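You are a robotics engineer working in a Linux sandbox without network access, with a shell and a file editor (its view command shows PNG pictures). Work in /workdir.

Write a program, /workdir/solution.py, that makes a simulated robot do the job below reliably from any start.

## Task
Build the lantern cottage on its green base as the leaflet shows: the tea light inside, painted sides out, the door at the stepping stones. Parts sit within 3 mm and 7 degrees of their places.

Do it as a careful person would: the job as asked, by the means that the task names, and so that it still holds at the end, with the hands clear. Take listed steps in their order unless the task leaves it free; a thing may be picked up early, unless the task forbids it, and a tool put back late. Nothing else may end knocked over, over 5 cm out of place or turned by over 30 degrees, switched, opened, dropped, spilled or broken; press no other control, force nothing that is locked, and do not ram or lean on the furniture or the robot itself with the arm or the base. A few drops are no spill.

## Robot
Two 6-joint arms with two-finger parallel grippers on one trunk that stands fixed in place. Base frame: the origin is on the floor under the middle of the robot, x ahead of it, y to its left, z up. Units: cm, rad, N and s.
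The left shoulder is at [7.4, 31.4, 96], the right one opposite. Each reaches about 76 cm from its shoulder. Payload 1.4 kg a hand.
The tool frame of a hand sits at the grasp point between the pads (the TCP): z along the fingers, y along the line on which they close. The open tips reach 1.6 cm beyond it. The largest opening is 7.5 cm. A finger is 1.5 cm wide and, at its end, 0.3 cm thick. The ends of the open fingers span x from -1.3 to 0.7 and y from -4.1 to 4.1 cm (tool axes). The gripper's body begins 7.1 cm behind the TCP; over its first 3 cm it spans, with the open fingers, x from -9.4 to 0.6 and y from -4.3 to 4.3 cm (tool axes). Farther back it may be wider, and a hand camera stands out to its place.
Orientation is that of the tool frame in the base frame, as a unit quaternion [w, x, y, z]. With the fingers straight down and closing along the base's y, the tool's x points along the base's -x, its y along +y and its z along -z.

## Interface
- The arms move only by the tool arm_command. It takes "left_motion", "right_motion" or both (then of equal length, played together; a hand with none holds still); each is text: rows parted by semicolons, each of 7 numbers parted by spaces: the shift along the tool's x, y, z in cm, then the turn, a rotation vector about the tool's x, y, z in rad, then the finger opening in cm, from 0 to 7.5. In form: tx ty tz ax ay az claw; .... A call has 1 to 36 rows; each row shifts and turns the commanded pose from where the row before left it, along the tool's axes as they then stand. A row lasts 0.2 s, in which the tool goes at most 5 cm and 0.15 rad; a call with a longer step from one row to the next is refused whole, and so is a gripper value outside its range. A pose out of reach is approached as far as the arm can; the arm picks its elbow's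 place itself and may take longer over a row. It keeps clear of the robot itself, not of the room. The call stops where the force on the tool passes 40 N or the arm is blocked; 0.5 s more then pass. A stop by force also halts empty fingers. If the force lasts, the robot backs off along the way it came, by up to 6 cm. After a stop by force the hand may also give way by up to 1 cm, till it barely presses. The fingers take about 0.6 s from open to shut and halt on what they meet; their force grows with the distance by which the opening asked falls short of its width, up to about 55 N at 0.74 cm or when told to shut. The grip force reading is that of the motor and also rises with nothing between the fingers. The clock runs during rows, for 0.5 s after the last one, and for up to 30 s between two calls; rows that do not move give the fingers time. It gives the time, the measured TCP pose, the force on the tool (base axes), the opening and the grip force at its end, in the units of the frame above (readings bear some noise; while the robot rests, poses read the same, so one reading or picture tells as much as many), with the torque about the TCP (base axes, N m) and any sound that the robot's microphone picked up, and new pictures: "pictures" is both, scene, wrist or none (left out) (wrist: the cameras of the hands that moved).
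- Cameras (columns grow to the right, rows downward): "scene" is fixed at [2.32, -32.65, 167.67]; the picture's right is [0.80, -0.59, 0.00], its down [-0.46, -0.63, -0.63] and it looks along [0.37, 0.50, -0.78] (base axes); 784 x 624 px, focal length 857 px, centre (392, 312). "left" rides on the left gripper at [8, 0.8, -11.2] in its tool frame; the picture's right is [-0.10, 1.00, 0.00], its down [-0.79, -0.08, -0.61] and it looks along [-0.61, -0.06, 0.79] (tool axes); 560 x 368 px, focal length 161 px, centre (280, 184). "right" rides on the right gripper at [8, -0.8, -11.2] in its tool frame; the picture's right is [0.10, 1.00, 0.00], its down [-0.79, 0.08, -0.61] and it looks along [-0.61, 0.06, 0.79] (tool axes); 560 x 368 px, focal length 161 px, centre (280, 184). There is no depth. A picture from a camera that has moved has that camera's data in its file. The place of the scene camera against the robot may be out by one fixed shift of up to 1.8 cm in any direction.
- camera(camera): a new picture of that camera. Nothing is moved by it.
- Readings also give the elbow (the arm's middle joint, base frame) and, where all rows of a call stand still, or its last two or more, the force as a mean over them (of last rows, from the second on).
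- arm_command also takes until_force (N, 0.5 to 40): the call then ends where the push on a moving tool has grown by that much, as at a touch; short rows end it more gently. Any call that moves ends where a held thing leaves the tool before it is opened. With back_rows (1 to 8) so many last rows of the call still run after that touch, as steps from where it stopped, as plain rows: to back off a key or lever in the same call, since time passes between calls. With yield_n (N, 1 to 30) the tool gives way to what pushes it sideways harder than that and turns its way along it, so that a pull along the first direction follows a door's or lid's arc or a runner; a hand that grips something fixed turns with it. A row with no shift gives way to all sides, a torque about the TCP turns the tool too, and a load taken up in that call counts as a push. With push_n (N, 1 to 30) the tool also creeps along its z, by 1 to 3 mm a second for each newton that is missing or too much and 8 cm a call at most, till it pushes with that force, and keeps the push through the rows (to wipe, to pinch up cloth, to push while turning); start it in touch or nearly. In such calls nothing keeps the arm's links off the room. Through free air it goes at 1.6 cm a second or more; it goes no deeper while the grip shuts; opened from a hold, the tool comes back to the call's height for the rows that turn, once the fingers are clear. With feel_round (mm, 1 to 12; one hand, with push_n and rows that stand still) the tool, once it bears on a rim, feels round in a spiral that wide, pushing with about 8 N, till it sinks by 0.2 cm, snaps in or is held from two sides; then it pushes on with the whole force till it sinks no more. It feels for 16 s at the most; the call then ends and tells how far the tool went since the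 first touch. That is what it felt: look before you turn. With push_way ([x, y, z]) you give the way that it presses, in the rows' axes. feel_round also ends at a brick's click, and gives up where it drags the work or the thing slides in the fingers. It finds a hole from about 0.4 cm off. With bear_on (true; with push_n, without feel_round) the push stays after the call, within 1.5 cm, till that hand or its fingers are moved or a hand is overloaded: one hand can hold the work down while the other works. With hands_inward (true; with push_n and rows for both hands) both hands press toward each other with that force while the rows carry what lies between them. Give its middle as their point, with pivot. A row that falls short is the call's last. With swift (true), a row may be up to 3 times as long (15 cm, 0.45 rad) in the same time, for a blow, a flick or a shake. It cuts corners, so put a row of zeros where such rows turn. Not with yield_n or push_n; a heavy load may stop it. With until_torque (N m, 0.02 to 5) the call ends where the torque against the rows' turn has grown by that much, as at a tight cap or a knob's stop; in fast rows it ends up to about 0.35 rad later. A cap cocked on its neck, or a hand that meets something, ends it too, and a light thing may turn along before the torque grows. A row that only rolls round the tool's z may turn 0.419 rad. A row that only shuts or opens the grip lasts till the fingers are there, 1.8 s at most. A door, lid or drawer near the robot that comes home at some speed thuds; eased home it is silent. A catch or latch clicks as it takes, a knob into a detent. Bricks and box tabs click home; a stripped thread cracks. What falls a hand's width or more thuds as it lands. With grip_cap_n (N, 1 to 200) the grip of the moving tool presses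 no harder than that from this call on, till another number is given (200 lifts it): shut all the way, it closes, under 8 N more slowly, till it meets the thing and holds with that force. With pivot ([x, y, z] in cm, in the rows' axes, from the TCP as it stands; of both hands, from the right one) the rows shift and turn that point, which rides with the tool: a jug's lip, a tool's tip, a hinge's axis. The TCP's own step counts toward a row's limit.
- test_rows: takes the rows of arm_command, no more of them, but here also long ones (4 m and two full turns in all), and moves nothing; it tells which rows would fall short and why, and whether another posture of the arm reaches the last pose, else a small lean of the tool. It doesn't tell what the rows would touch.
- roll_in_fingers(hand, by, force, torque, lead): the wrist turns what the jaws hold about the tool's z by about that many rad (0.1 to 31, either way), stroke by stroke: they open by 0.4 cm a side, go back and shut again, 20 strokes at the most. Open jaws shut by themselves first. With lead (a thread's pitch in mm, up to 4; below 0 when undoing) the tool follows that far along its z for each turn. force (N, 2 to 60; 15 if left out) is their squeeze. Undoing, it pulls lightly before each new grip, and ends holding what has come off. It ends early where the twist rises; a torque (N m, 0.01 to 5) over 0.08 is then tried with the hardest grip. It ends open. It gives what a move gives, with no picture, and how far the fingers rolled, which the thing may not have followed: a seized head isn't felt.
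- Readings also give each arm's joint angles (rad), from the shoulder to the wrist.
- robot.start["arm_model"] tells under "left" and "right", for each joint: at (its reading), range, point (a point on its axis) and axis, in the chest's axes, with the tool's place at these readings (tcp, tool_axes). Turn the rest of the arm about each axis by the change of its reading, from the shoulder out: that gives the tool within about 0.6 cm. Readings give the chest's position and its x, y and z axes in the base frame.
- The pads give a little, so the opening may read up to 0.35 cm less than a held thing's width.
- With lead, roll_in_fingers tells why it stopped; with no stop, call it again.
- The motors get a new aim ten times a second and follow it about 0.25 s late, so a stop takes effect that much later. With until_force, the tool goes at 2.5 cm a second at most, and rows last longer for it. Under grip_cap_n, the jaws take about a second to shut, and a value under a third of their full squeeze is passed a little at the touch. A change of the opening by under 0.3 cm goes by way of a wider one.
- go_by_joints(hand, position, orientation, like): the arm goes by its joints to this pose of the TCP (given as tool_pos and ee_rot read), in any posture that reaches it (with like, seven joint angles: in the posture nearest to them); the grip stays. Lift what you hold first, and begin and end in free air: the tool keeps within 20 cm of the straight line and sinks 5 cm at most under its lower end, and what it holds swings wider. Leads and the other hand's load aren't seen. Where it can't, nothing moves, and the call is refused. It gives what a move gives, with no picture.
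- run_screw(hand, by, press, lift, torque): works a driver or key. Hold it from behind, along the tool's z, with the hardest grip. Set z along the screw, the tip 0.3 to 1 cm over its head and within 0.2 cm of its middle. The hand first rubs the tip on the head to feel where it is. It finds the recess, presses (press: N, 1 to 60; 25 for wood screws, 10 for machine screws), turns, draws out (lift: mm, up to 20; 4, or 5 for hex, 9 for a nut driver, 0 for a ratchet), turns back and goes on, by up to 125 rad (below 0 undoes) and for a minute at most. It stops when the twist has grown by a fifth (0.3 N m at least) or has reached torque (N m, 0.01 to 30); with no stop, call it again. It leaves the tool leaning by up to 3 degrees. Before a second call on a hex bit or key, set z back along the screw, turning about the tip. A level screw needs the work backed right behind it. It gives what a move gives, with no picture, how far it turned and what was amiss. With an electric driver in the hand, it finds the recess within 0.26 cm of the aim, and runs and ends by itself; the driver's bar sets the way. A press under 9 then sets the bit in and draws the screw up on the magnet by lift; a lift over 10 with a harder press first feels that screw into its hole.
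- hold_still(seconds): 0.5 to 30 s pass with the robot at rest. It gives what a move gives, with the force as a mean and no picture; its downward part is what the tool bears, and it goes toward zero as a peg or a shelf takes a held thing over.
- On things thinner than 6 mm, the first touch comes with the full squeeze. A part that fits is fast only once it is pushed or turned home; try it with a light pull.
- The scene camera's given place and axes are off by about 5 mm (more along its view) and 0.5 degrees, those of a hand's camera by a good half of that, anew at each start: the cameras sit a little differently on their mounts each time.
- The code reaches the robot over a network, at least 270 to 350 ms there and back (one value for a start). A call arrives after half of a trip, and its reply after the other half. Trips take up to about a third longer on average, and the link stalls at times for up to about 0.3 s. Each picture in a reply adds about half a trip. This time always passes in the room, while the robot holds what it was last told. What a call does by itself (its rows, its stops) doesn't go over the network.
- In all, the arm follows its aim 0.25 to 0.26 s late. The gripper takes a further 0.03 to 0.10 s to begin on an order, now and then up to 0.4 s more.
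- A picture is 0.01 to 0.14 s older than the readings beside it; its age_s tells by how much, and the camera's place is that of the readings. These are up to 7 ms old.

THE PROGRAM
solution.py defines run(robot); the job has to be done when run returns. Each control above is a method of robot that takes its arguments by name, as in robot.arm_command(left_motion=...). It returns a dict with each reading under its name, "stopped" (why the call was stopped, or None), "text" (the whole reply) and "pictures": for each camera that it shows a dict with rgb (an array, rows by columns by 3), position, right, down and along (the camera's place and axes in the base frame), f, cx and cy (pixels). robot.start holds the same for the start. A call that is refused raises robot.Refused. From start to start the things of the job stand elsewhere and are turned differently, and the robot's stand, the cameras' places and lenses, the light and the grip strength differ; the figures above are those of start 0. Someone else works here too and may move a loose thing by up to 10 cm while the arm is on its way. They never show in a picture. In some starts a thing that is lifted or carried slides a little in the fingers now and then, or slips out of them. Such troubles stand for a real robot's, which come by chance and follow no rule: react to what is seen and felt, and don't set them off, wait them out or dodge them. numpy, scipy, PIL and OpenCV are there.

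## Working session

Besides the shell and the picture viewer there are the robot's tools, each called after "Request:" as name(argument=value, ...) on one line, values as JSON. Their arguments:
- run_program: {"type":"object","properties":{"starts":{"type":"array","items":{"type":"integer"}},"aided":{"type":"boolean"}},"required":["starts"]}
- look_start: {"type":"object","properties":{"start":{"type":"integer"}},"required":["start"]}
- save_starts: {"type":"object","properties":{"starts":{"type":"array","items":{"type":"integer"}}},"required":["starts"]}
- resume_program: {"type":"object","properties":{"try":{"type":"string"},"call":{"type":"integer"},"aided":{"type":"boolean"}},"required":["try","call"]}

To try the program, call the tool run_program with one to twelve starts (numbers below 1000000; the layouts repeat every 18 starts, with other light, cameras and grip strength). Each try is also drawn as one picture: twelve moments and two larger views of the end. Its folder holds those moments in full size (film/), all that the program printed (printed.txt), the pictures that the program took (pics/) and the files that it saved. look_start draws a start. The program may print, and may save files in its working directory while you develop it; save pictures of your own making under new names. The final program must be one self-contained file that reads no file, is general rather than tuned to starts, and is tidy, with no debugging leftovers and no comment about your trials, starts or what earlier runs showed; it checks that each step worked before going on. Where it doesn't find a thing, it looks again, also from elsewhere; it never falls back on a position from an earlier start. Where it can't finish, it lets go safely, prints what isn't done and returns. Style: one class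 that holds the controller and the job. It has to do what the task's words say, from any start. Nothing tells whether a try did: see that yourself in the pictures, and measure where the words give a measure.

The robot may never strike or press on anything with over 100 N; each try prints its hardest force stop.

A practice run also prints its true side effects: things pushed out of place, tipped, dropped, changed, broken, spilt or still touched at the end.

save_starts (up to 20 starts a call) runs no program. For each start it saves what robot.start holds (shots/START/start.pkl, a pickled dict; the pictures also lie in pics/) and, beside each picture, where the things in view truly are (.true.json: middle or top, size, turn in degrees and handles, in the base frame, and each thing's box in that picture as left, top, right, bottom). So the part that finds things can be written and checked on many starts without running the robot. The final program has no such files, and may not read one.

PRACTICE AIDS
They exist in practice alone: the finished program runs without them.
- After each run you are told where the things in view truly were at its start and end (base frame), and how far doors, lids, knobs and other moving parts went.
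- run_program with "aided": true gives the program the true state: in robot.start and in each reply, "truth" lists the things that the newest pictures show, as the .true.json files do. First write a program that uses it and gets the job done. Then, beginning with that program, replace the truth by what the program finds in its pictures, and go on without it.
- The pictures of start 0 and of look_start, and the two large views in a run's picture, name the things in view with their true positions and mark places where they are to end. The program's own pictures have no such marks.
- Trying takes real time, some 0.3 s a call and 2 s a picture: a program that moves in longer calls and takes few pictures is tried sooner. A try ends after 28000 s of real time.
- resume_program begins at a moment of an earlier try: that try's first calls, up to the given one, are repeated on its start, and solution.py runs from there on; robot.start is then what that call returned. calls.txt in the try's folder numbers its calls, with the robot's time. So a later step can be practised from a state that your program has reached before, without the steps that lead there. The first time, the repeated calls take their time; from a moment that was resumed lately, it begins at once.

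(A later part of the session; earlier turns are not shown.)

```bash
cd /workdir; sed -n 1,420p src/c_job.py
```

```text
# ---------------------------------------------------------------- how a hand differs from its reading

def error_kernel(hand, first, second):
    """Covariance between the hand's errors at two stacks of read poses."""
    def causes(poses):
        _, pitch, swing, _ = links(hand, solve(hand, poses)[0])
        effect = np.zeros((len(poses), 6, 12))
        effect[:, :3, :3], effect[:, :3, 3:6] = 0.4 * np.eye(3), 0.2 * poses[:, :3, :3]
        effect[:, 5, 6], effect[:, 3:, 7], effect[:, 3:, 8] = 2 * DEG, 3 * DEG * pitch[:, :3, 1], 3 * DEG * swing[:, :3, 0]
        effect[:, 3:, 9:] = poses[:, :3, :3] * np.array([1, 1, 3]) * DEG
        return effect.reshape(-1, 12)

    apart = (size(first[:, None, :3, 3] - second[:, :3, 3]) / 20)**2
    apart += (3 - np.einsum("aij,bij->ab", first[:, :3, :3], second[:, :3, :3])) / 1.2**2
    return (causes(first) @ causes(second).T + np.kron(np.exp(-apart / 2), spread(0.25, 0.25, 0.25, 0.7, 0.7, 0.7))
            + np.kron(np.exp(-apart * 15), spread(0.06, 0.06, 0.06, 0.2, 0.2, 0.2)))


def paced(poses, stride, angle):
    """The poses with straight steps between them."""
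    steps = [poses[0]]
    for start, end in zip(poses, poses[1:]):
        way = offset(start, end)
        count = int(max(size(way[:3]) / stride, size(way[3:]) / angle)) + 1
        steps += [nudge(start, way * (i + 1) / count) for i in range(count)]
    return np.array(steps)


def ease(count):
    """Shares of a way, one for each row, that start and end gently."""
    share = np.arange(1, count + 1) / count
    return share - np.sin(2 * np.pi * share) / (4 * np.pi)


# ---------------------------------------------------------------- the parts and their ways into the house

def attitudes(shape, tips, yaws):
    """Poses in which a thing may rest on the table: a row of yaws for each tip about its x and y."""
    tipped = np.array([turn("x", x * DEG) @ turn("y", y * DEG) for x, y in tips])
    tipped[:, 2, 3] = TABLE - carry(tipped, shape.points)[..., 2].min(1)
    return turn("z", np.array(yaws) * DEG) @ tipped[:, None]


def grasp_list(spots, yaws, tilts, reach=0.0):
    """Tool poses that put a point of the pads on spots of a part, with a cost for holding it off centre or steeply."""
    x, y, z, yaw, tilt = np.array([(*spot, yaw, tilt) for spot in spots for yaw in yaws for tilt in tilts], float).T
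    return Record(poses=pointing(x, y, z, yaw * DEG, tilt * DEG) @ shift(z=-reach),
                  costs=((tilt - 15) / 35)**2 + (np.hypot(x, y) / 1.5)**2)


def gives(leans=(0,), twists=(0,), axis="x", height=0.0):
    """Small turns that a part can make where it stands as the fingers shut, with their costs."""
    lean, twist = np.array(list(product(leans, twists)), float).T
    return Record(poses=about((0, 0, height), turn(axis, lean * DEG) @ turn("z", twist * DEG)),
                  costs=(lean / 6.5)**2 + (twist / 13)**2)


def way_in(seat, rows, corner=(0, 0), tips=(0, 0, 0), kept=0.0):
    """The poses by which a part is led to a seat, tipped so that one corner of its foot goes first.

    A row holds the corner's offsets along x and y, away from the part's middle, and its height.
    The part hovers at the first row and is checked at the next two. The others sink the corner and
    press it against the sides that guide it. There the part is righted, but for a share of its
    lean that is kept.
    """
    out, press = np.sign(corner), np.array(rows[-1][:2])

    def pose(x, y, z, shares=(1, 1, 1)):
        tilt, lean, twist = np.multiply(tips, shares) * (out[0], -out[1], out.prod()) * DEG
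        return seat @ shift(*out * (x, y), z) @ about((*corner, 0), turn("z", twist) @ turn("y", tilt) @ turn("x", lean))

    hover, stage, start, *catch = (pose(*row) for row in rows)
    low = rows[-1][2]
    return Record(seat=seat, hover=hover, stage=stage, start=start, catch=np.array(catch), cost=(2.5 * kept)**2,
                  righting=np.array([pose(*0.9 * press, low - 0.05, (0, 1, 1)), pose(*0.6 * press, low - 0.25, (0, kept, 0))]),
                  end=pose(*0.1 * press, -0.3, (0, kept, 0)), corner=np.array([[*corner, 0.0]]), sides=out * np.sign(press))


GABLE_ROWS = [(-1.2, -1.2, 4), (-0.9, -0.9, 1.9), (-0.6, -0.6, 1.2), (-0.4, -0.4, 0.5), (0.55, 0.55, 0.35)]
WALL_ROWS = [(-1.6, -1.2, 4), (-1.2, -0.9, 1.9), (-0.7, -0.6, 1.2), (-0.5, -0.4, 0.5), (-0.25, 0.7, 0.45), (0.45, 0.7, 0.3)]
DOOR_ROWS = [(-0.7, 1.6, 4), (-0.7, 1.1, 2), (-0.6, 0.55, 1.4), (-0.5, -0.55, 1.1), (-0.4, -0.55, 0.4), (0.55, -0.45, 0.3)]
LIGHT_ROWS = [(-1.2, 0, 4), (-1.0, 0, 1.9), (-0.7, 0, 1.2), (-0.45, 0, 0.45), (0.55, 0, 0.3)]
CHIMNEY_ROWS = [(0.7, 0.7, 4), (0.6, 0.6, 2.2), (0.4, 0.4, 1.5), (0.25, 0.25, 0.85), (-0.35, -0.35, 0.65)]
ROOF_ROWS = [(0, 0, 4), (0, 0, 2), (0, 0, 1.1), (0, 0, 0.3)]
TABLE_ROWS = [(0, 0, 4), (0, 0, 1.5), (0, 0, 0.6), (0, 0, 0.3)]

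SIGNS = (-1, 1)
KEPT = (0, 0.4, 0.56)
TILTS = range(-40, 71, 10)
ALL_ROUND = range(0, 360, 15)
THING = Record(yaws=ALL_ROUND, tips=[(0, 0)], twins=[0], carrier=None, width=None)
PANEL = altered(THING, width=1.2, opening=4.5, carrier="base", depth=0.8,
                tips=[(0, 0), (90, 0), (-90, 0), (0, 90), (0, -90)], gives=gives((0, -5, 5, -10, 10, -14, 14)))
GABLE = altered(PANEL, grasps=grasp_list([(0, 0, 8.3), (0, 0, 7.2), (-1.5, 0, 6.9), (1.5, 0, 6.9)], (0, 180), TILTS))
WALL = altered(PANEL, grasps=grasp_list([(x, 0, 4.9) for x in (-1.2, 0, 1.2)], (0, 180), TILTS))
WALL_KINDS = [altered(WALL, ways=[way_in(shift(3.8 * x, 0, FLOOR) @ turn("z", x * np.pi / 2), WALL_ROWS,
                                         (3.75 * x, 0.6 * y), (-0.7, 10, 0), kept) for y, kept in product(SIGNS, KEPT)])
              for x in SIGNS]
KINDS = {
    "base": THING,
    "stand": THING,
    "leaflet": altered(THING, yaws=range(-120, -59, 6)),
    "tea light": Record(
        width=3.8, opening=7, carrier="base", depth=0.8, gives=gives(),
        yaws=range(0, 360, 60), tips=[(0, 0), (90, 0)], twins=range(0, 360, 2),
        grasps=grasp_list([(0, 0, 1.5), (0, 0, 1.7)], range(0, 360, 20), range(0, 61, 10), 1.0),
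        ways=[way_in(shift(z=FLOOR) @ turn("z", yaw * DEG), LIGHT_ROWS, (1.9, 0), (10, 0, 0)) for yaw in range(0, 360, 30)]),
    "window gable": altered(
        GABLE, ways=[way_in(shift(0, 4.39, FLOOR) @ turn("z", np.pi), GABLE_ROWS, (4.4 * x, 0.6 * y), (3.5, 10, 1.5), kept)
                     for x, y, kept in product(SIGNS, SIGNS, KEPT)]),
    "door gable": altered(
        GABLE, ways=[way_in(shift(0, -4.39, FLOOR), DOOR_ROWS, (4.4 * x, -0.6), (3.5, 10, 0), kept)
                     for x, kept in product(SIGNS, KEPT)]),
    "wall": WALL_KINDS[0],
    "roof": altered(
        THING, width=1.34, opening=4.5, carrier="base", depth=0.62, tips=[(0, 0), (90, 0), (-90, 0)],
        gives=gives((0, -9, 9, -18, 18), (0, -15, 15), "y", 7),
        grasps=grasp_list([(0, y, 7.95) for y in (-1.5, 0, 1.5)], (90, 270), TILTS),
        ways=[altered(way_in(shift(0, y, 5.75), ROOF_ROWS), cost=10 * abs(y)) for y in (0, -0.1, 0.1)]),
    "chimney": Record(
        width=2.33, opening=5.5, carrier="roof", depth=1.1, gives=gives(twists=(0, -10, 10)),
        yaws=range(0, 180, 36), tips=[(0, 0), (90, 0)], twins=range(0, 360, 90),
        grasps=grasp_list([(0, 0, 2.0), (0, 0, 2.4)], range(0, 360, 90), range(-20, 61, 10)),
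        ways=[way_in(shift(0, 3.59, 7.79) @ turn("z", yaw * DEG), CHIMNEY_ROWS, (0.66 * x, 0.66 * y), (9, 9, 0))
              for yaw, x, y in product(range(0, 360, 90), SIGNS, SIGNS)]),
}
STEPS = [["tea light"], ["window gable"], ["first wall", "second wall"], ["door gable"], ["roof"], ["chimney"]]
ORDER = sum(STEPS, [])

# How far a thing may have strayed between two pictures.
ON_TABLE = spread(0.3, 0.3, 0.001, 0.002, 0.002, 2)
IN_PLACE = spread(0.1, 0.1, 0.02, 0.5, 0.5, 0.5)
LET_GO = spread(0.3, 0.3, 0.3, 3, 3, 3)
IN_FINGERS = spread(0.04, 0.03, 0.04, 0.3, 0.4, 0.3)
JUST_TAKEN = spread(0.12, 0.03, 0.15, 0.3, 0.7, 0.3)
SLID = spread(0.13, 0.03, 0.13, 0.3, 4, 0.3)
PUSHED = spread(0.5, 0.03, 0.5, 0.3, 8, 0.3)
IN_PADS = np.array([1, 0, 1, 0, 1, 0])
COSTS = (1.5, 5, 4)

PARK = {hand: pointing(26, 36 * side, 98, 0.2 * side) for hand, side in SIDE.items()}
LOOKOUTS = [(hand, pointing(x, y * side, z, yaw * side, tilt))
            for pair in (((32, 22, 98, -0.2, 0.25), (48, 16, 100, -0.1, 0.5)),
                         ((42, 34, 96, 0, 0.35), (36, 2, 96, -0.5, 0.3)))
            for hand, side in SIDE.items() for x, y, z, yaw, tilt in pair]


def kit():
    """The things of the job, none of them found yet."""
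    def thing(name, kind, pose=shift(z=TABLE), parent=None):
        things[name] = frame(name, pose, parent, MODELS[kind], kind=KINDS[kind],
                             known=False, placed=False, aside=False, failures=0, tried=[])
        things[name].lost = not parent
        expect(things[name], pose, IN_PLACE if parent else ON_TABLE)
        return things[name]

    things = {}
    thing("base", "base")
    thing("leaflet", "leaflet")
    for gable, wall in (("window gable", "first wall"), ("door gable", "second wall")):
        stand = thing(gable + "'s stand", "stand")
        thing(gable, gable, shift(0, 3.5, 0.7), stand)
        thing(wall, "wall", shift(0, -3.5, 0.7), stand)
    things["second wall"].kind = WALL_KINDS[1]
    for name in ("roof", "tea light", "chimney"):
        thing(name, name)
    return things


def doubtful(item, seen):
    """Whether too little of a thing's edges was found; paper and what stands in the house show theirs poorly."""
    if item.placed or item.name == "leaflet":
        return seen.length > 60 and seen.share < 0.25
    return seen.length > 14 and seen.share < 0.42


class Setback(Exception):
    """A step did not work out."""


class CottageBuilder:
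    """Moves the arms, keeps track of the things and builds the cottage."""

    def __init__(self, robot):
        self.robot = robot
        self.random = np.random.default_rng(0)
        self.things = kit()
        self.table = np.array(box(70, 130, 53, 5))
        self.command = {hand: read_pose(robot.start, hand) for hand in SIDE}
        self.opening = dict.fromkeys(SIDE, OPEN)
        self.errors = {hand: [] for hand in SIDE}
        self.sag, self.bare_sag = (dict.fromkeys(SIDE, np.zeros(6)) for _ in range(2))
        self.margin, self.leaning = dict.fromkeys(SIDE, 0.0), False
        self.tools, self.mounts, self.cameras, self.grips, self.aims, self.future = {}, {}, {}, {}, {}, {}
        for hand, reading in self.command.items():
            self.grips[hand] = frame(hand + " grip", np.eye(4))
            self.mounts[hand] = inverse(reading) @ camera_pose(robot.start["pictures"][hand])
            self.cameras[hand] = frame(hand + " camera", self.mounts[hand])
            expect(self.cameras[hand], self.mounts[hand], spread(0.3, 0.3, 0.3, 0.3, 0.3, 0.3))
        self.take(robot.start)

    # ------------------------------------------------------------ where the hands truly are

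    def expected_error(self, hand, readings):
        """The nudges from read poses to the true ones, and the covariance of the first."""
        own = error_kernel(hand, readings[:1], readings[:1])
        if not self.errors[hand]:
            return np.zeros((len(readings), 6)), own
        known, errors = map(np.array, zip(*self.errors[hand][-40:]))
        age = np.arange(len(known))[::-1]
        noise = np.kron(np.diag(np.minimum(1 + 3 * age**2, 40)), spread(0.015, 0.015, 0.015, 0.05, 0.05, 0.05))
        cross = error_kernel(hand, known, readings)
        gain = np.linalg.solve(error_kernel(hand, known, known) + noise, np.c_[errors.ravel(), cross[:, :6]])
        return (gain[:, 0] @ cross).reshape(-1, 6), own - cross[:, :6].T @ gain[:, 1:]

    def readings_for(self, hand, poses, rounds=3):
        readings = poses
        for _ in range(rounds):
            readings = nudge(poses, -self.expected_error(hand, readings)[0])
        return readings

    def note(self, hand, reading):
        """Sets up a new frame for a hand from its read pose."""
        error, cov = self.expected_error(hand, reading[None])
        tool = frame(hand, reading, shape=hand_model(self.reply[hand + "_gripper_width"]), reading=reading)
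        expect(tool, nudge(reading, error[0]), cov + spread(0.15, 0.15, 0.15, 0.5, 0.5, 0.5))
        self.tools[hand] = self.grips[hand].parent = tool
        self.cameras[hand] = altered(self.cameras[hand], parent=tool)

    def take(self, reply):
        self.reply = reply
        for hand in SIDE:
            self.note(hand, read_pose(reply, hand))

    def load(self, hand):
        return next((item for item in self.things.values() if item.parent is self.grips[hand]), None)

    def grasp_on(self, part):
        """The tool's pose on the part that it holds."""
        return inverse(part.parent.pose @ part.pose)

    # ------------------------------------------------------------ room to move

    def room(self, hand, poses, opening, load=None, without=None):
        """The least gap between the arm, with its load, and everything else."""
        balls = hand_balls(opening)
        if load:
            balls = np.r_[balls, np.pad(carry(inverse(self.grasp_on(load)), load.shape.outline), ((0, 0), (0, 1)))]
        middles, radii = arm_balls(hand, solve(hand, poses)[0])
        points = np.concatenate([carry(poses, balls[:, :3]), middles], -2)
        radii = np.r_[balls[:, 3], radii + self.margin[hand]]
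        x, y, z = np.moveaxis(points, -1, 0)
        gap = np.minimum(z - TABLE, self.table[:, 1].max() - y)
        for item in {**self.things, **self.future}.values():
            if item.known and item is not without and not rides_on(item, self.tools[hand]):
                gap = np.minimum(gap, distance(item.shape, where(item), points, 8))
        from_trunk = np.maximum(x - 16, z - 104) - radii
        return np.minimum(gap - radii, 5 * from_trunk).min(-1)

    def route(self, hand, goal):
        """Joint angles of the corners of a short and roomy way to a pose."""
        ends = np.array([self.tools[hand].pose, goal])
        opening, load = self.opening[hand], self.load(hand)
        tightest = self.room(hand, ends, opening, load).min()
        least = min(0.6 * tightest, tightest - 0.2, 1.2)
        joints = solve(hand, ends)[0]
        share = np.clip(self.random.uniform(-0.6, 1.6, (700, 1)), 0, 1)
        drift = self.random.normal(0, 1, (700, 6)) * (5, 5, 4, 0.1, 0.1, 0.15) + (-4, 0, 5, 0, 0, 0)
        vias = nudge(links(hand, joints[0] + share * (joints[1] - joints[0]))[3], drift * self.random.uniform(0.2, 1.8, (700, 1)))
        vias = vias[solve(hand, self.readings_for(hand, vias, 1))[1] > 2]
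        vias = vias[self.room(hand, vias, opening, load) > 2][:80]
        joints = np.r_[joints, solve(hand, vias)[0]]
        lengths = size((joints[:, None] - joints) * (45, 35, 35, 22, 18, 10))
        costs, tested = lengths + 3, set()
        while True:
            total, before = dijkstra(costs, indices=1, return_predecessors=True)
            if not total[0] < 1e5:
                raise Setback(f"no free way for the {hand} hand")
            way = [0]
            while way[-1] != 1:
                way.append(before[way[-1]])
            fresh = {(min(leg), max(leg)) for leg in zip(way, way[1:])} - tested
            if not fresh:
                return joints[way]
            tested |= fresh
            for a, b in fresh:
                poses = links(hand, np.linspace(joints[a], joints[b], int(lengths[a, b]) + 3))[3]
                room = self.room(hand, poses, opening, load)
                costs[a, b] = costs[b, a] = costs[a, b] + (np.maximum(3.5 - room, 0)**3).sum() + 1e5 * (room.min() < least)

    def standoff(self, hand, pose, opening):
        """A pose nearby with the fingers clear of the part, from which they can slide straight onto it."""
        back, up = lattice(np.arange(0, 7.1, 1), np.arange(0, 6.1, 1.5)).T
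        shares = np.array([1, 0.7, 0.45, 0.2])[:, None]
        poses = shift(z=shares * up) @ pose @ shift(z=-shares * back)
        room = self.room(hand, poses, opening)
        slack = solve(hand, self.readings_for(hand, poses[0], 1))[1]
        costs = 3 * np.maximum(2.6 - room[0], 0)**2 + 10 * np.maximum(1 - room.min(0), 0)**2
        costs += np.maximum(3 - slack, 0)**2 + 50 * (slack < 0.5) + 0.1 * back + 0.15 * up
        return poses[0, costs.argmin()]

    # ------------------------------------------------------------ moving

    def play(self, hand, commands):
        """Sends commanded poses as rows, and checks that they ran and that the load is still held."""
        for first in range(0, len(commands), 36):
            rows, pose = [], self.command[hand]
            for command in commands[first:first + 36]:
                row = between(pose, command)
                row = np.r_[row[:3].round(2), row[3:].round(4)]
                rows.append(" ".join(f"{value:.4f}" for value in (*row, self.opening[hand])))
                pose = pose @ step(row)
            try:
                self.take(self.robot.arm_command(**{hand + "_motion": "; ".join(rows)}))
            except self.robot.Refused as refusal:
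                raise Setback(f"a move was refused: {refusal}") from None
            text, load = self.reply["text"], self.load(hand)
            short = self.reply["stopped"] or "out of reach" in text
            self.command[hand] = nudge(self.tools[hand].reading, self.sag[hand]) if short else pose
            if load and self.reply[hand + "_gripper_width"] < 0.6 * load.kind.width:
                self.drop(hand, load)
            if "leant on" in text and not self.leaning:
                self.margin[hand] += 1
            self.leaning, was_leaning = "leant on" in text, self.leaning
            if short or (self.leaning and not was_leaning):
                raise Setback(f"the {hand} arm didn't get through")

    def drop(self, hand, part):
        pose = where(part)
        part.parent, part.lost, self.sag[hand] = None, True, self.bare_sag[hand]
        expect(part, shift(*pose[:2, 3], TABLE), ON_TABLE)
        raise Setback(f"the {part.name} slipped out of the fingers")

    def drive(self, hand, readings, free=True):
        """Goes from the first read pose through the others, making up for the arm's sag and friction.

        What the hand misses the last one by in free air tells more about its sag.
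        """
        joints = solve(hand, nudge(readings, self.sag[hand]))[0]
        leads = JOINT_FRICTION * np.clip(np.diff(joints, axis=0) / (0.02 * DEG), -1, 1)
        self.aims[hand] = readings[-1]
        self.play(hand, paced([self.command[hand], *links(hand, joints[1:] + leads)[3]], 4.5, 0.14)[1:])
        if free:
            most = np.repeat([0.5, DEG], 3)
            self.sag[hand] = self.sag[hand] + 0.6 * np.clip(offset(self.tools[hand].reading, readings[-1]), -most, most)

    def travel(self, hand, goal, opening=None):
        """Goes to a pose by a free way, with the other hand parked."""
        if goal is not PARK[hand]:
            self.park(OTHER[hand])
        if opening is not None:
            self.opening[hand] = opening
        corners = self.route(hand, goal)
        readings = [self.tools[hand].reading]
        for a, b in zip(corners, corners[1:]):
            steps = links(hand, np.linspace(a, b, 21))[3]
            steps = between(steps[:-1], steps[1:])
            count = int(20 * max(size(steps[:, :3]).max() / 2.6, size(steps[:, 3:]).max() / 0.085)) + 2
            readings += list(self.readings_for(hand, links(hand, a + ease(count)[:, None] * (b - a))[3]))
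        self.drive(hand, np.array(readings))

    def park(self, hand):
        if size(self.tools[hand].pose[:3, 3] - PARK[hand][:3, 3]) > 6:
            self.travel(hand, PARK[hand])

    def glide(self, hand, goal, pace=0.7):
        """Goes straight to a pose through free air."""
        self.drive(hand, paced([self.tools[hand].reading, *self.readings_for(hand, goal[None])], pace, 0.08 * pace))

    def press(self, hand, goals):
        """Aims slowly through poses from the last aim, while what the hand holds may rub on things."""
        self.drive(hand, paced([self.aims[hand], *self.readings_for(hand, np.reshape(goals, (-1, 4, 4)))], 0.22, 0.02), False)

    def aim(self, hand, goal, tolerance, crowded=True):
        """Brings the hand to a pose that is worked out anew from each picture."""
        for _ in range(4):
            self.glide(hand, goal(), 0.3 if crowded else 0.7)
            self.look(hand, crowded=crowded)
            miss = size(offset(self.tools[hand].pose, goal()) * (1, 1, 0.5, 4, 4, 4))
            if miss < tolerance or (crowded and miss > 1):
                break
        if miss > tolerance + 0.3:
            raise Setback(f"the {hand} hand doesn't get to its aim")

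    def set_fingers(self, hand, opening):
        self.opening[hand] = opening
        self.play(hand, [self.command[hand]])
        return self.reply[hand + "_gripper_width"]

    # ------------------------------------------------------------ looking

    def view(self, hand):
        picture = self.robot.camera(camera=hand)["pictures"][hand]
        self.note(hand, camera_pose(picture) @ inverse(self.mounts[hand]))
        hands = list(self.tools.values())
        return view_of(picture, self.cameras[hand], hands=hands, bodies=hands, tool=self.tools[hand])

    def stage(self, views, sought=None):
        """Puts the things whose places are known into the views, and returns them."""
        things = [item for item in self.things.values() if not missing(item) or (rides_on(item, sought) and not item.lost) or item is sought]
        for view in views:
            view.bodies, view.table = view.hands + things, self.table
        return things

    def places(self, margin):
        """Points on the table, at least that far from its edge."""
        grid = lattice(np.arange(15.0, 90), np.arange(-60.0, 75))
        return grid[inside(self.table, grid) > margin]

    def find(self, item, views, reach=np.inf, fallen=False):
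        """Searches the views for a thing on the table, with what stands on it; tells how well it was seen."""
        members = [other for other in self.stage(views, item) if rides_on(other, item)]
        before, last = altered(item), where(item)
        places = self.places(1)
        places = places[size(places - last[:2, 3]) < reach]
        kind, item.parent, best = item.kind, None, None
        guesses = search(views, item, attitudes(item.shape, kind.tips if fallen else kind.tips[:1], kind.yaws), places)
        for guess in guesses + [before.prior] * (item.known and not before.parent):
```

```bash
cd /workdir; sed -n 421,830p src/c_job.py
```

```text
            expect(item, guess, spread(3, 3, 2, 4, 4, 10) if item.name == "base" else spread(2, 2, 0.2, 1, 1, 10))
            seen = fit(views, [item], members, WIDE if item.shape.radius > 10 else NEAR).values()
            merit = sum(one.length * (one.share - 0.6) for one in seen) - 1.5
            sound = all(one.share > 0.5 for one in seen if one.length > 30) and any(shows(view, item) for view in views)
            if sound and merit > (best.merit if best else 0):
                twins = turn("z", np.array([0, 180] if kind.width == PANEL.width and reach < np.inf else kind.twins) * DEG)
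                twin = twins[np.einsum("aij,ij->a", (item.pose @ twins)[:, :3, :3], last[:3, :3]).argmax()]
                level = nudge(guess, offset(guess, item.pose) * (1, 1, 0, 0, 0, 1))
                best = Record(merit=merit, pose=item.pose @ twin, level=level @ twin)
        if best:
            expect(item, best.level, ON_TABLE)
            item.pose, item.lost, item.placed = best.pose, False, False
            for member in members:
                member.known = True
        else:
            vars(item).update(vars(before))
        return best

    def follow(self, item, views):
        """Fits a thing that may not be quite where it was, along with the hands; tells whether that went well."""
        things, tools = self.stage(views, item), [view.tool for view in views]
        before = [altered(one) for one in (item, *tools)]
        for stages in (NEAR, WIDE) if item.parent else (NEAR,):
            expect(item, item.pose, LET_GO if item.parent else 9 * ON_TABLE)
            seen = fit(views, [item, *tools], things, stages)
            if any(seen[one.name].length > 14 and seen[one.name].share > 0.62 for one in things if rides_on(one, item)):
                expect(item, item.pose, IN_PLACE if item.parent else ON_TABLE)
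                item.lost = False
                self.judge(item)
                return True
            if stages is NEAR:
                lost = item.lost or doubtful(item, seen[item.name])
            for one, old in zip((item, *tools), before):
                vars(one).update(vars(old))
        item.lost, item.placed = lost, item.placed and not lost
        return False

    def seat_of(self, part):
        """The way whose seat the part's foot is down in, if any."""
        kind = part.kind
        if kind.carrier and not missing(part) and not missing(self.things[kind.carrier]):
            pose = inverse(where(self.things[kind.carrier])) @ where(part)
            way = min(kind.ways, key=lambda way: size(between(way.seat, pose)[3:]) + way.cost)
            foot = part.shape.points[part.shape.points[:, 2] < 0.1]
            moves = carry(inverse(way.seat) @ pose, foot) - foot
            if moves[:, 2].max() < 0.7 * kind.depth and size(moves[:, :2].mean(0)) < 0.45 and size(moves).max() < 1:
                return way
        return None

    def judge(self, part):
        """Notes whether a part stands upright in its seat."""
        way = self.seat_of(part)
        part.placed = bool(way) and where(part)[2, 2] > np.cos(5 * DEG)
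        if part.placed:
            part.parent = self.things[part.kind.carrier]
            expect(part, way.seat, IN_PLACE)

    def review(self, item, views, urgent):
        """Looks for a thing where it was, then around there, and if it is urgent, on the whole table."""
        was_lost = item.lost
        if not item.known:
            self.find(item, views)
        elif not self.follow(item, views):
            if not item.parent and (urgent or item.lost and not was_lost):
                self.find(item, views, 13)
            if item.lost and urgent:
                self.find(item, views, fallen=True)

    def examine(self, views, wanted=None, crowded=False):
        """Corrects the poses of the hands and the things by the views; tells how well each thing was seen."""
        tools = [view.tool for view in views]
        held = self.load(tools[-1].name)
        urgent = [item.name for item in lineage(wanted)] if wanted else []
        starts = [tool.pose for tool in tools]
        for stages in (WIDE if np.trace(tools[0].cov[3:, 3:]) > (2.5 * DEG)**2 else NEAR, WIDE):
            marks = [item for item in self.stage(views) if item is not held and item is not wanted]
            for tool, start in zip(tools, starts):
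                tool.pose = start
            seen = fit(views, tools, marks, stages)
            strays = [item.name for item in marks if seen[item.name].length > 14 and seen[item.name].share < 0.42]
            if len(strays) < sum(one.length > 14 for one in seen.values()) / 2 or stages is WIDE:
                break
        for item in self.things.values():
            if (item.lost or item.name in strays + urgent) and not (item.parent and missing(item.parent)):
                self.review(item, views, item.name in urgent)
        if held and not crowded:
            self.check_grip(held, views)
        things = self.stage(views)
        free = [item for item in things if not any(item.parent is grip for grip in self.grips.values())]
        seen = fit(views, tools + free + ([held.parent] if held else []), things, FINE)
        for item in free:
            if not item.placed:
                item.prior = item.pose
        for tool in tools:
            self.errors[tool.name].append((tool.reading, offset(tool.reading, tool.pose)))
        return seen

    def check_grip(self, part, views):
        """Finds how the part lies between the pads: as before, slid down by its weight, or pushed any way."""
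        grip, best = part.parent, None
        self.stage(views)
        prior, fresh = grip.prior, grip.cov[0, 0] > IN_FINGERS[0, 0] * 2
        down = np.r_[-(prior @ part.pose)[:3, 2], 0, 0, 0] * IN_PADS
        guesses = [(0, 0, JUST_TAKEN if fresh else IN_FINGERS, FINE, 0), (0, 0, PUSHED, WIDE, COSTS[1])]
        guesses += [(0.4, angle, SLID + np.outer(down, down) * 0.3**2, NEAR, COSTS[0]) for angle in (0, -5, 5)]
        for sunk, angle, cov, stages, cost in guesses:
            expect(grip, nudge(prior, sunk * down), cov)
            grip.pose = grip.pose @ turn("y", angle * DEG)
            seen = fit(views, [grip], [part], stages)[part.name]
            moved = between(grip.prior, grip.pose)
            merit = COSTS[2] * seen.votes - cost - moved @ np.linalg.solve(grip.cov, moved) / 2
            if not best or merit > best.merit:
                best = Record(merit=merit, pose=grip.pose, slid=fresh or cost > 0)
        expect(grip, step(between(np.eye(4), best.pose) * IN_PADS) if best.slid else prior, IN_FINGERS)
        grip.pose = best.pose

    def look(self, hand, wanted=None, crowded=False):
        """Takes and uses a picture; where it is crowded around a held part, that is taken not to have slid."""
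        return self.examine([self.view(hand)], wanted, crowded)

    def survey(self):
        """Finds the base from both hands, which ties their views together, and then the other things."""
        base, views, sightings = self.things["base"], [], []
        for hand, pose in LOOKOUTS:
            self.travel(hand, pose)
            views.append(self.view(hand))
            self.cameras[hand].prior = self.cameras[hand].pose
            self.stage(views)
            fit(views[-1:], [self.cameras[hand]], [self.tools[hand]], NEAR)
            best = self.find(base, views[-1:])
            if best and best.merit > 15:
                sightings.append((best, views[-1]))
            if len(views) % 4 == 0 and len({view.tool.name for _, view in sightings}) == 2:
                break
        if not sightings:
            raise Setback("the base was not found")
        surest = max((best for best, _ in sightings), key=lambda best: best.merit)
        expect(base, surest.level, 100 * ON_TABLE)
        sightings = [(best, view) for best, view in sightings if size(offset(best.pose, surest.pose)[3:]) < 0.4]
        for best, view in sightings:
            view.tool.pose = base.pose @ inverse(best.pose) @ view.tool.pose
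        views = [view for _, view in sightings]
        self.stage(views)
        fit(views, [base] + [view.tool for view in views], [base], FINE)
        expect(base, base.pose, 0.1 * ON_TABLE)
        self.table = cv2.convexHull(np.concatenate([table_top(view) for view in views]).astype(np.float32))[:, 0]
        self.examine(views)
        self.take(self.reply)

    def seek(self, item):
        """Looks for a lost thing from one place after another, the nearest first."""
        for hand, pose in sorted(LOOKOUTS, key=lambda lookout: size(lookout[1][:2, 3] - where(item)[:2, 3] + (10, 0))):
            if missing(item):
                self.travel(hand, pose)
                self.look(hand, item)
        if missing(item):
            raise Setback(f"the {item.name} was not found")

    # ------------------------------------------------------------ choosing how to hold and carry a part

    def strain(self, hand, poses, opening, part):
        """What it costs to work at these poses, for reach and for room."""
        cost = np.full(poses.shape[:-2], 200.0)
        worth = solve(hand, poses)[1] > -1.5
        if worth.any():
            readings = self.readings_for(hand, poses[worth], 1)
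            slack = np.minimum(solve(hand, readings)[1], solve(hand, shift(z=3.5) @ readings)[1] + 1)
            room = self.room(hand, poses[worth], opening, without=part)
            cost[worth] = (0.15 * np.maximum(6 - slack, 0)**2 + 8 * np.maximum(2 - slack, 0)**2 + 100 * (slack < 0.5)
                           + 4 * np.maximum(1.2 - room, 0)**2 + 100 * (room < 0.1))
        return cost

    def taking(self, hand, part, poses, grasps):
        """The costs of taking a part that stands at these poses, by pose, give and grasp."""
        kind = part.kind
        gives = kind.gives.poses if poses.ndim == 2 else kind.gives.poses[:1]
        tools = poses[..., None, None, :, :] @ gives[:, None] @ grasps
        return self.strain(hand, tools, kind.opening, part) + kind.gives.costs[:len(gives), None]

    def putting(self, hand, part, ways, grasps):
        """The costs of leading a part along these ways, by way and grasp."""
        poses = np.array([(where(way.carrier) if way.carrier else np.eye(4)) @ [way.start, shift(z=0.3) @ way.righting[0], shift(z=0.3) @ way.end]
                          for way in ways])
        strains = self.strain(hand, poses[:, :, None] @ grasps, part.kind.width + 1.5, part)
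        return strains.max(1) + np.array([way.cost for way in ways])[:, None]

    def seats(self, part):
        """The ways to the part's seat; those that it has failed on cost a little more."""
        carrier = self.future.get(part.kind.carrier, self.things[part.kind.carrier])
        return [altered(way, carrier=carrier, index=i, cost=way.cost + 0.7 * part.tried.count(i))
                for i, way in enumerate(part.kind.ways)]

    def outlook(self, part, poses):
        """What it will cost to bring a part from these poses to its seat, once the steps before it are done."""
        for name in ORDER[:ORDER.index(part.name)]:
            item = self.things[name]
            self.future[name] = altered(item, parent=self.things["base"], pose=item.kind.ways[0].seat, known=True)
        grasps, costs = part.kind.grasps, np.full(len(poses), np.inf)
        for hand in SIDE:
            onward = self.putting(hand, part, self.seats(part), grasps.poses).min(0) + grasps.costs
            good = np.argsort(onward)[:max(12, 200 // len(poses))]
            costs = np.minimum(costs, (self.taking(hand, part, poses, grasps.poses[good])[:, 0] + onward[good]).min(1))
        self.future.clear()
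        return costs

    def stopovers(self, part):
        """Ways to free places on the table, each with the cost of getting on from there with a new grasp."""
        reach = size(part.shape.points[:, :2]).max()
        places = self.places(reach + 2)
        places = np.pad(places[places[:, 0] < 62], ((0, 0), (0, 1)), constant_values=TABLE)
        for item in self.things.values():
            if item.known and item is not part:
                places = places[distance(item.shape, where(item), places + (0, 0, 1), 20) > reach + 2.5]
        poses = shift(*self.random.choice(places, 400).T) @ turn("z", self.random.uniform(0, 2 * np.pi, 400))
        costs = np.minimum(self.outlook(part, poses), 60)
        return [altered(way_in(poses[i], TABLE_ROWS), carrier=None, index=None, cost=costs[i] + 5) for i in np.argsort(costs)[:200]]

    def plan(self, part):
        """The cheapest hand, grasp and way that take a part to its seat, if need be by a stop on the table."""
        kind, offers = part.kind, []
        for hand in SIDE:
            if part.parent is self.grips[hand]:
                offers = [Record(hand=hand, grasps=self.grasp_on(part)[None], costs=np.zeros(1), gives=kind.gives.poses)]
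                break
            costs = self.taking(hand, part, where(part), kind.grasps.poses) + kind.grasps.costs
            good = np.argsort(costs.min(0))[:60]
            offers.append(Record(hand=hand, grasps=kind.grasps.poses[good], costs=costs.min(0)[good],
                                 gives=kind.gives.poses[costs.argmin(0)[good]]))
        best = Record(cost=np.inf)
        for ways, count in ((self.seats, None), (self.stopovers, 15))[part.aside:]:
            if best.cost > 7:
                ways = ways(part)
                for offer in offers:
                    costs = self.putting(offer.hand, part, ways, offer.grasps[:count]) + offer.costs[:count]
                    way, grasp = np.unravel_index(costs.argmin(), costs.shape)
                    if costs[way, grasp] < best.cost:
                        best = Record(cost=costs[way, grasp], hand=offer.hand, grasp=offer.grasps[grasp],
                                      give=offer.gives[grasp], way=ways[way], part=part)
        return best

    def plan_walls(self, walls):
        """Shares the two seats out between the walls, and gives the plan for the one that is easier."""
        choices = []
        for kinds in permutations(WALL_KINDS):
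            walls[0].kind, walls[1].kind = kinds
            choices.append((kinds, [self.plan(wall) for wall in walls]))
        (walls[0].kind, walls[1].kind), plans = min(choices, key=lambda choice: sum(plan.cost for plan in choice[1]))
        return min(plans, key=lambda plan: plan.cost)

    # ------------------------------------------------------------ taking and placing

    def pick(self, part, plan):
        """Takes a part; lifts it clear, unless it only leans in its seat and can be righted there."""
        hand, kind, planned, seat = plan.hand, part.kind, where(part), self.seat_of(part)

        def goal():
            if missing(part) or part.placed or size(offset(planned, where(part)) * (1, 1, 1, 8, 8, 8)) > 2:
                raise Setback(f"the {part.name} is not where it was")
            return where(part) @ plan.give @ plan.grasp

        self.travel(hand, self.standoff(hand, goal(), kind.opening), kind.opening)
        self.look(hand, part)
        self.glide(hand, goal() @ shift(z=-0.8))
        self.look(hand)
        self.aim(hand, goal, 0.3)
        if abs(self.set_fingers(hand, 0) - kind.width) > 0.45:
            raise Setback(f"the fingers missed the {part.name}")
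        in_fingers = between(self.tools[hand].pose, goal()) * IN_PADS
        part.parent, part.pose, part.failures = self.grips[hand], inverse(plan.grasp), 0
        expect(part.parent, step(in_fingers), JUST_TAKEN)
        self.bare_sag[hand] = self.sag[hand]
        if not (seat and self.settle(hand, part, altered(seat, carrier=self.things[kind.carrier]))):
            self.lift(hand)

    def lift(self, hand):
        self.glide(hand, shift(z=3.5) @ self.tools[hand].pose)
        self.look(hand)

    def tool_poses(self, part, way, poses):
        """Where the hand must be for its part to be at these poses of a way."""
        if way.carrier and missing(way.carrier):
            raise Setback(f"the {way.carrier.name} is not where it was")
        return (where(way.carrier) if way.carrier else np.eye(4)) @ poses @ self.grasp_on(part)

    def lead_in(self, hand, part, way):
        """Slides the part's low corner against the sides that guide it and rights it; tells whether it caught."""
        self.press(hand, self.tool_poses(part, way, way.catch))
        for _ in range(4):
            self.look(hand, crowded=True)
            seat = where(way.carrier) @ way.seat
            miss = (carry(inverse(seat) @ where(part), way.corner) - way.corner)[0]
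            beyond, below = way.sides * miss[:2], part.kind.depth - miss[2]
            short = np.where(way.sides, beyond, -np.abs(miss[:2])) < (-0.3 if below > 0.35 else -0.2)
            if beyond.max() > 0.45:
                return False
            if not short.any() and below > 0.1:
                self.press(hand, self.tool_poses(part, way, way.righting))
                return True
            push = np.r_[short * (0.2 * way.sides - miss[:2]), 0.08 if short.any() else -0.25]
            self.drive(hand, paced([self.aims[hand], shift(*seat[:3, :3] @ push) @ self.aims[hand]], 0.2, 1), False)
        return False

    def place(self, part, plan):
        """Leads the held part along its way and lets go if it went in; else lifts it again."""
        hand, way = plan.hand, plan.way
        part.failures += 1
        part.tried.append(way.index)
        self.travel(hand, self.tool_poses(part, way, way.hover))
        self.look(hand, way.carrier)
        self.aim(hand, lambda: self.tool_poses(part, way, way.stage), 0.35, crowded=False)
        self.aim(hand, lambda: self.tool_poses(part, way, way.start), 0.13 if way.carrier and not way.sides.any() else 0.3)
        if (way.sides.any() and not self.lead_in(hand, part, way)) or not self.settle(hand, part, way):
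            self.lift(hand)

    def settle(self, hand, part, way):
        """Presses the held part home; if it is down, opens the fingers, draws them off and looks at it."""
        self.press(hand, self.tool_poses(part, way, way.end))
        self.look(hand, crowded=True)
        if way.carrier and not self.seat_of(part):
            return False
        width, pose = part.kind.width, self.tools[hand].pose
        opening = next((width + more for more in (3, 2.2) if self.room(hand, pose, width + more) > 0.7), width + 1.5)
        self.sag[hand] = self.bare_sag[hand]
        part.parent, part.aside, part.placed = way.carrier, False, bool(way.carrier)
        expect(part, way.seat, IN_PLACE if way.carrier else ON_TABLE)
        self.set_fingers(hand, opening)
        self.glide(hand, self.standoff(hand, pose, opening))
        self.look(hand, part)
        return True

    # ------------------------------------------------------------ the job

    def due(self):
        """The parts of the first step that isn't done."""
        steps = ([self.things[name] for name in names if not self.things[name].placed] for names in STEPS)
        return next((parts for parts in steps if parts), [])

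    def advance(self, parts):
        """Does the next thing toward getting one of these parts into the house, or setting another aside."""
        held = self.load("left") or self.load("right")
        if held:
            held.aside |= held.failures > 3 or not any(part is held for part in parts)
        parts = [held] if held else [item for item in self.things.values() if item.aside] or parts
        for item in [self.things["base"], self.things[parts[0].kind.carrier]] + parts:
            if missing(item):
                return self.seek(item)
        plan = self.plan_walls(parts) if len(parts) == 2 else self.plan(parts[0])
        if plan.cost > 90:
            plan.part.aside = bool(held)
            raise Setback(f"the {plan.part.name} is out of reach")
        if held:
            self.place(held, plan)
        else:
            self.pick(plan.part, plan)

    def back_off(self):
        """Draws each hand clear of whatever it is near."""
        for hand in SIDE:
            load = self.load(hand)
            if not load and self.opening[hand] == 0:
                self.set_fingers(hand, min(self.reply[hand + "_gripper_width"] + 2.5, OPEN))
            pose = self.tools[hand].pose
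            if self.room(hand, pose, self.opening[hand], load) < 1.2:
                self.glide(hand, shift(z=3) @ pose if load else self.standoff(hand, pose, self.opening[hand]))
                self.look(hand)

    def attempt(self, action, *arguments):
        """Does something, and backs off if that goes wrong; tells whether it worked."""
        try:
            action(*arguments)
            return True
        except Setback as setback:
            print(f"Setback: {setback}.")
            if action != self.back_off:
                self.attempt(self.back_off)
            return False

    def build(self):
        if any(self.attempt(self.survey) for _ in range(2)):
            for item in self.things.values():
                if not item.known:
                    self.attempt(self.seek, item)
            chimney = self.things["chimney"]
            chimney.aside = chimney.known and bool(self.outlook(chimney, where(chimney)[None])[0] > 60)
            setbacks = 0
            for _ in range(80):
                if self.due() and setbacks < 15:
                    setbacks += not self.attempt(self.advance, self.due())
        for _ in range(4):
            if self.load("left") or self.load("right"):
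                self.attempt(self.advance, [])
        for hand in (*SIDE, *SIDE):
            self.attempt(self.park, hand)
        left = [name for name in ORDER if not self.things[name].placed]
        print("Not in place: " + ", ".join(left) + "." if left else "The cottage is built.")


def run(robot):
    CottageBuilder(robot).build()
```

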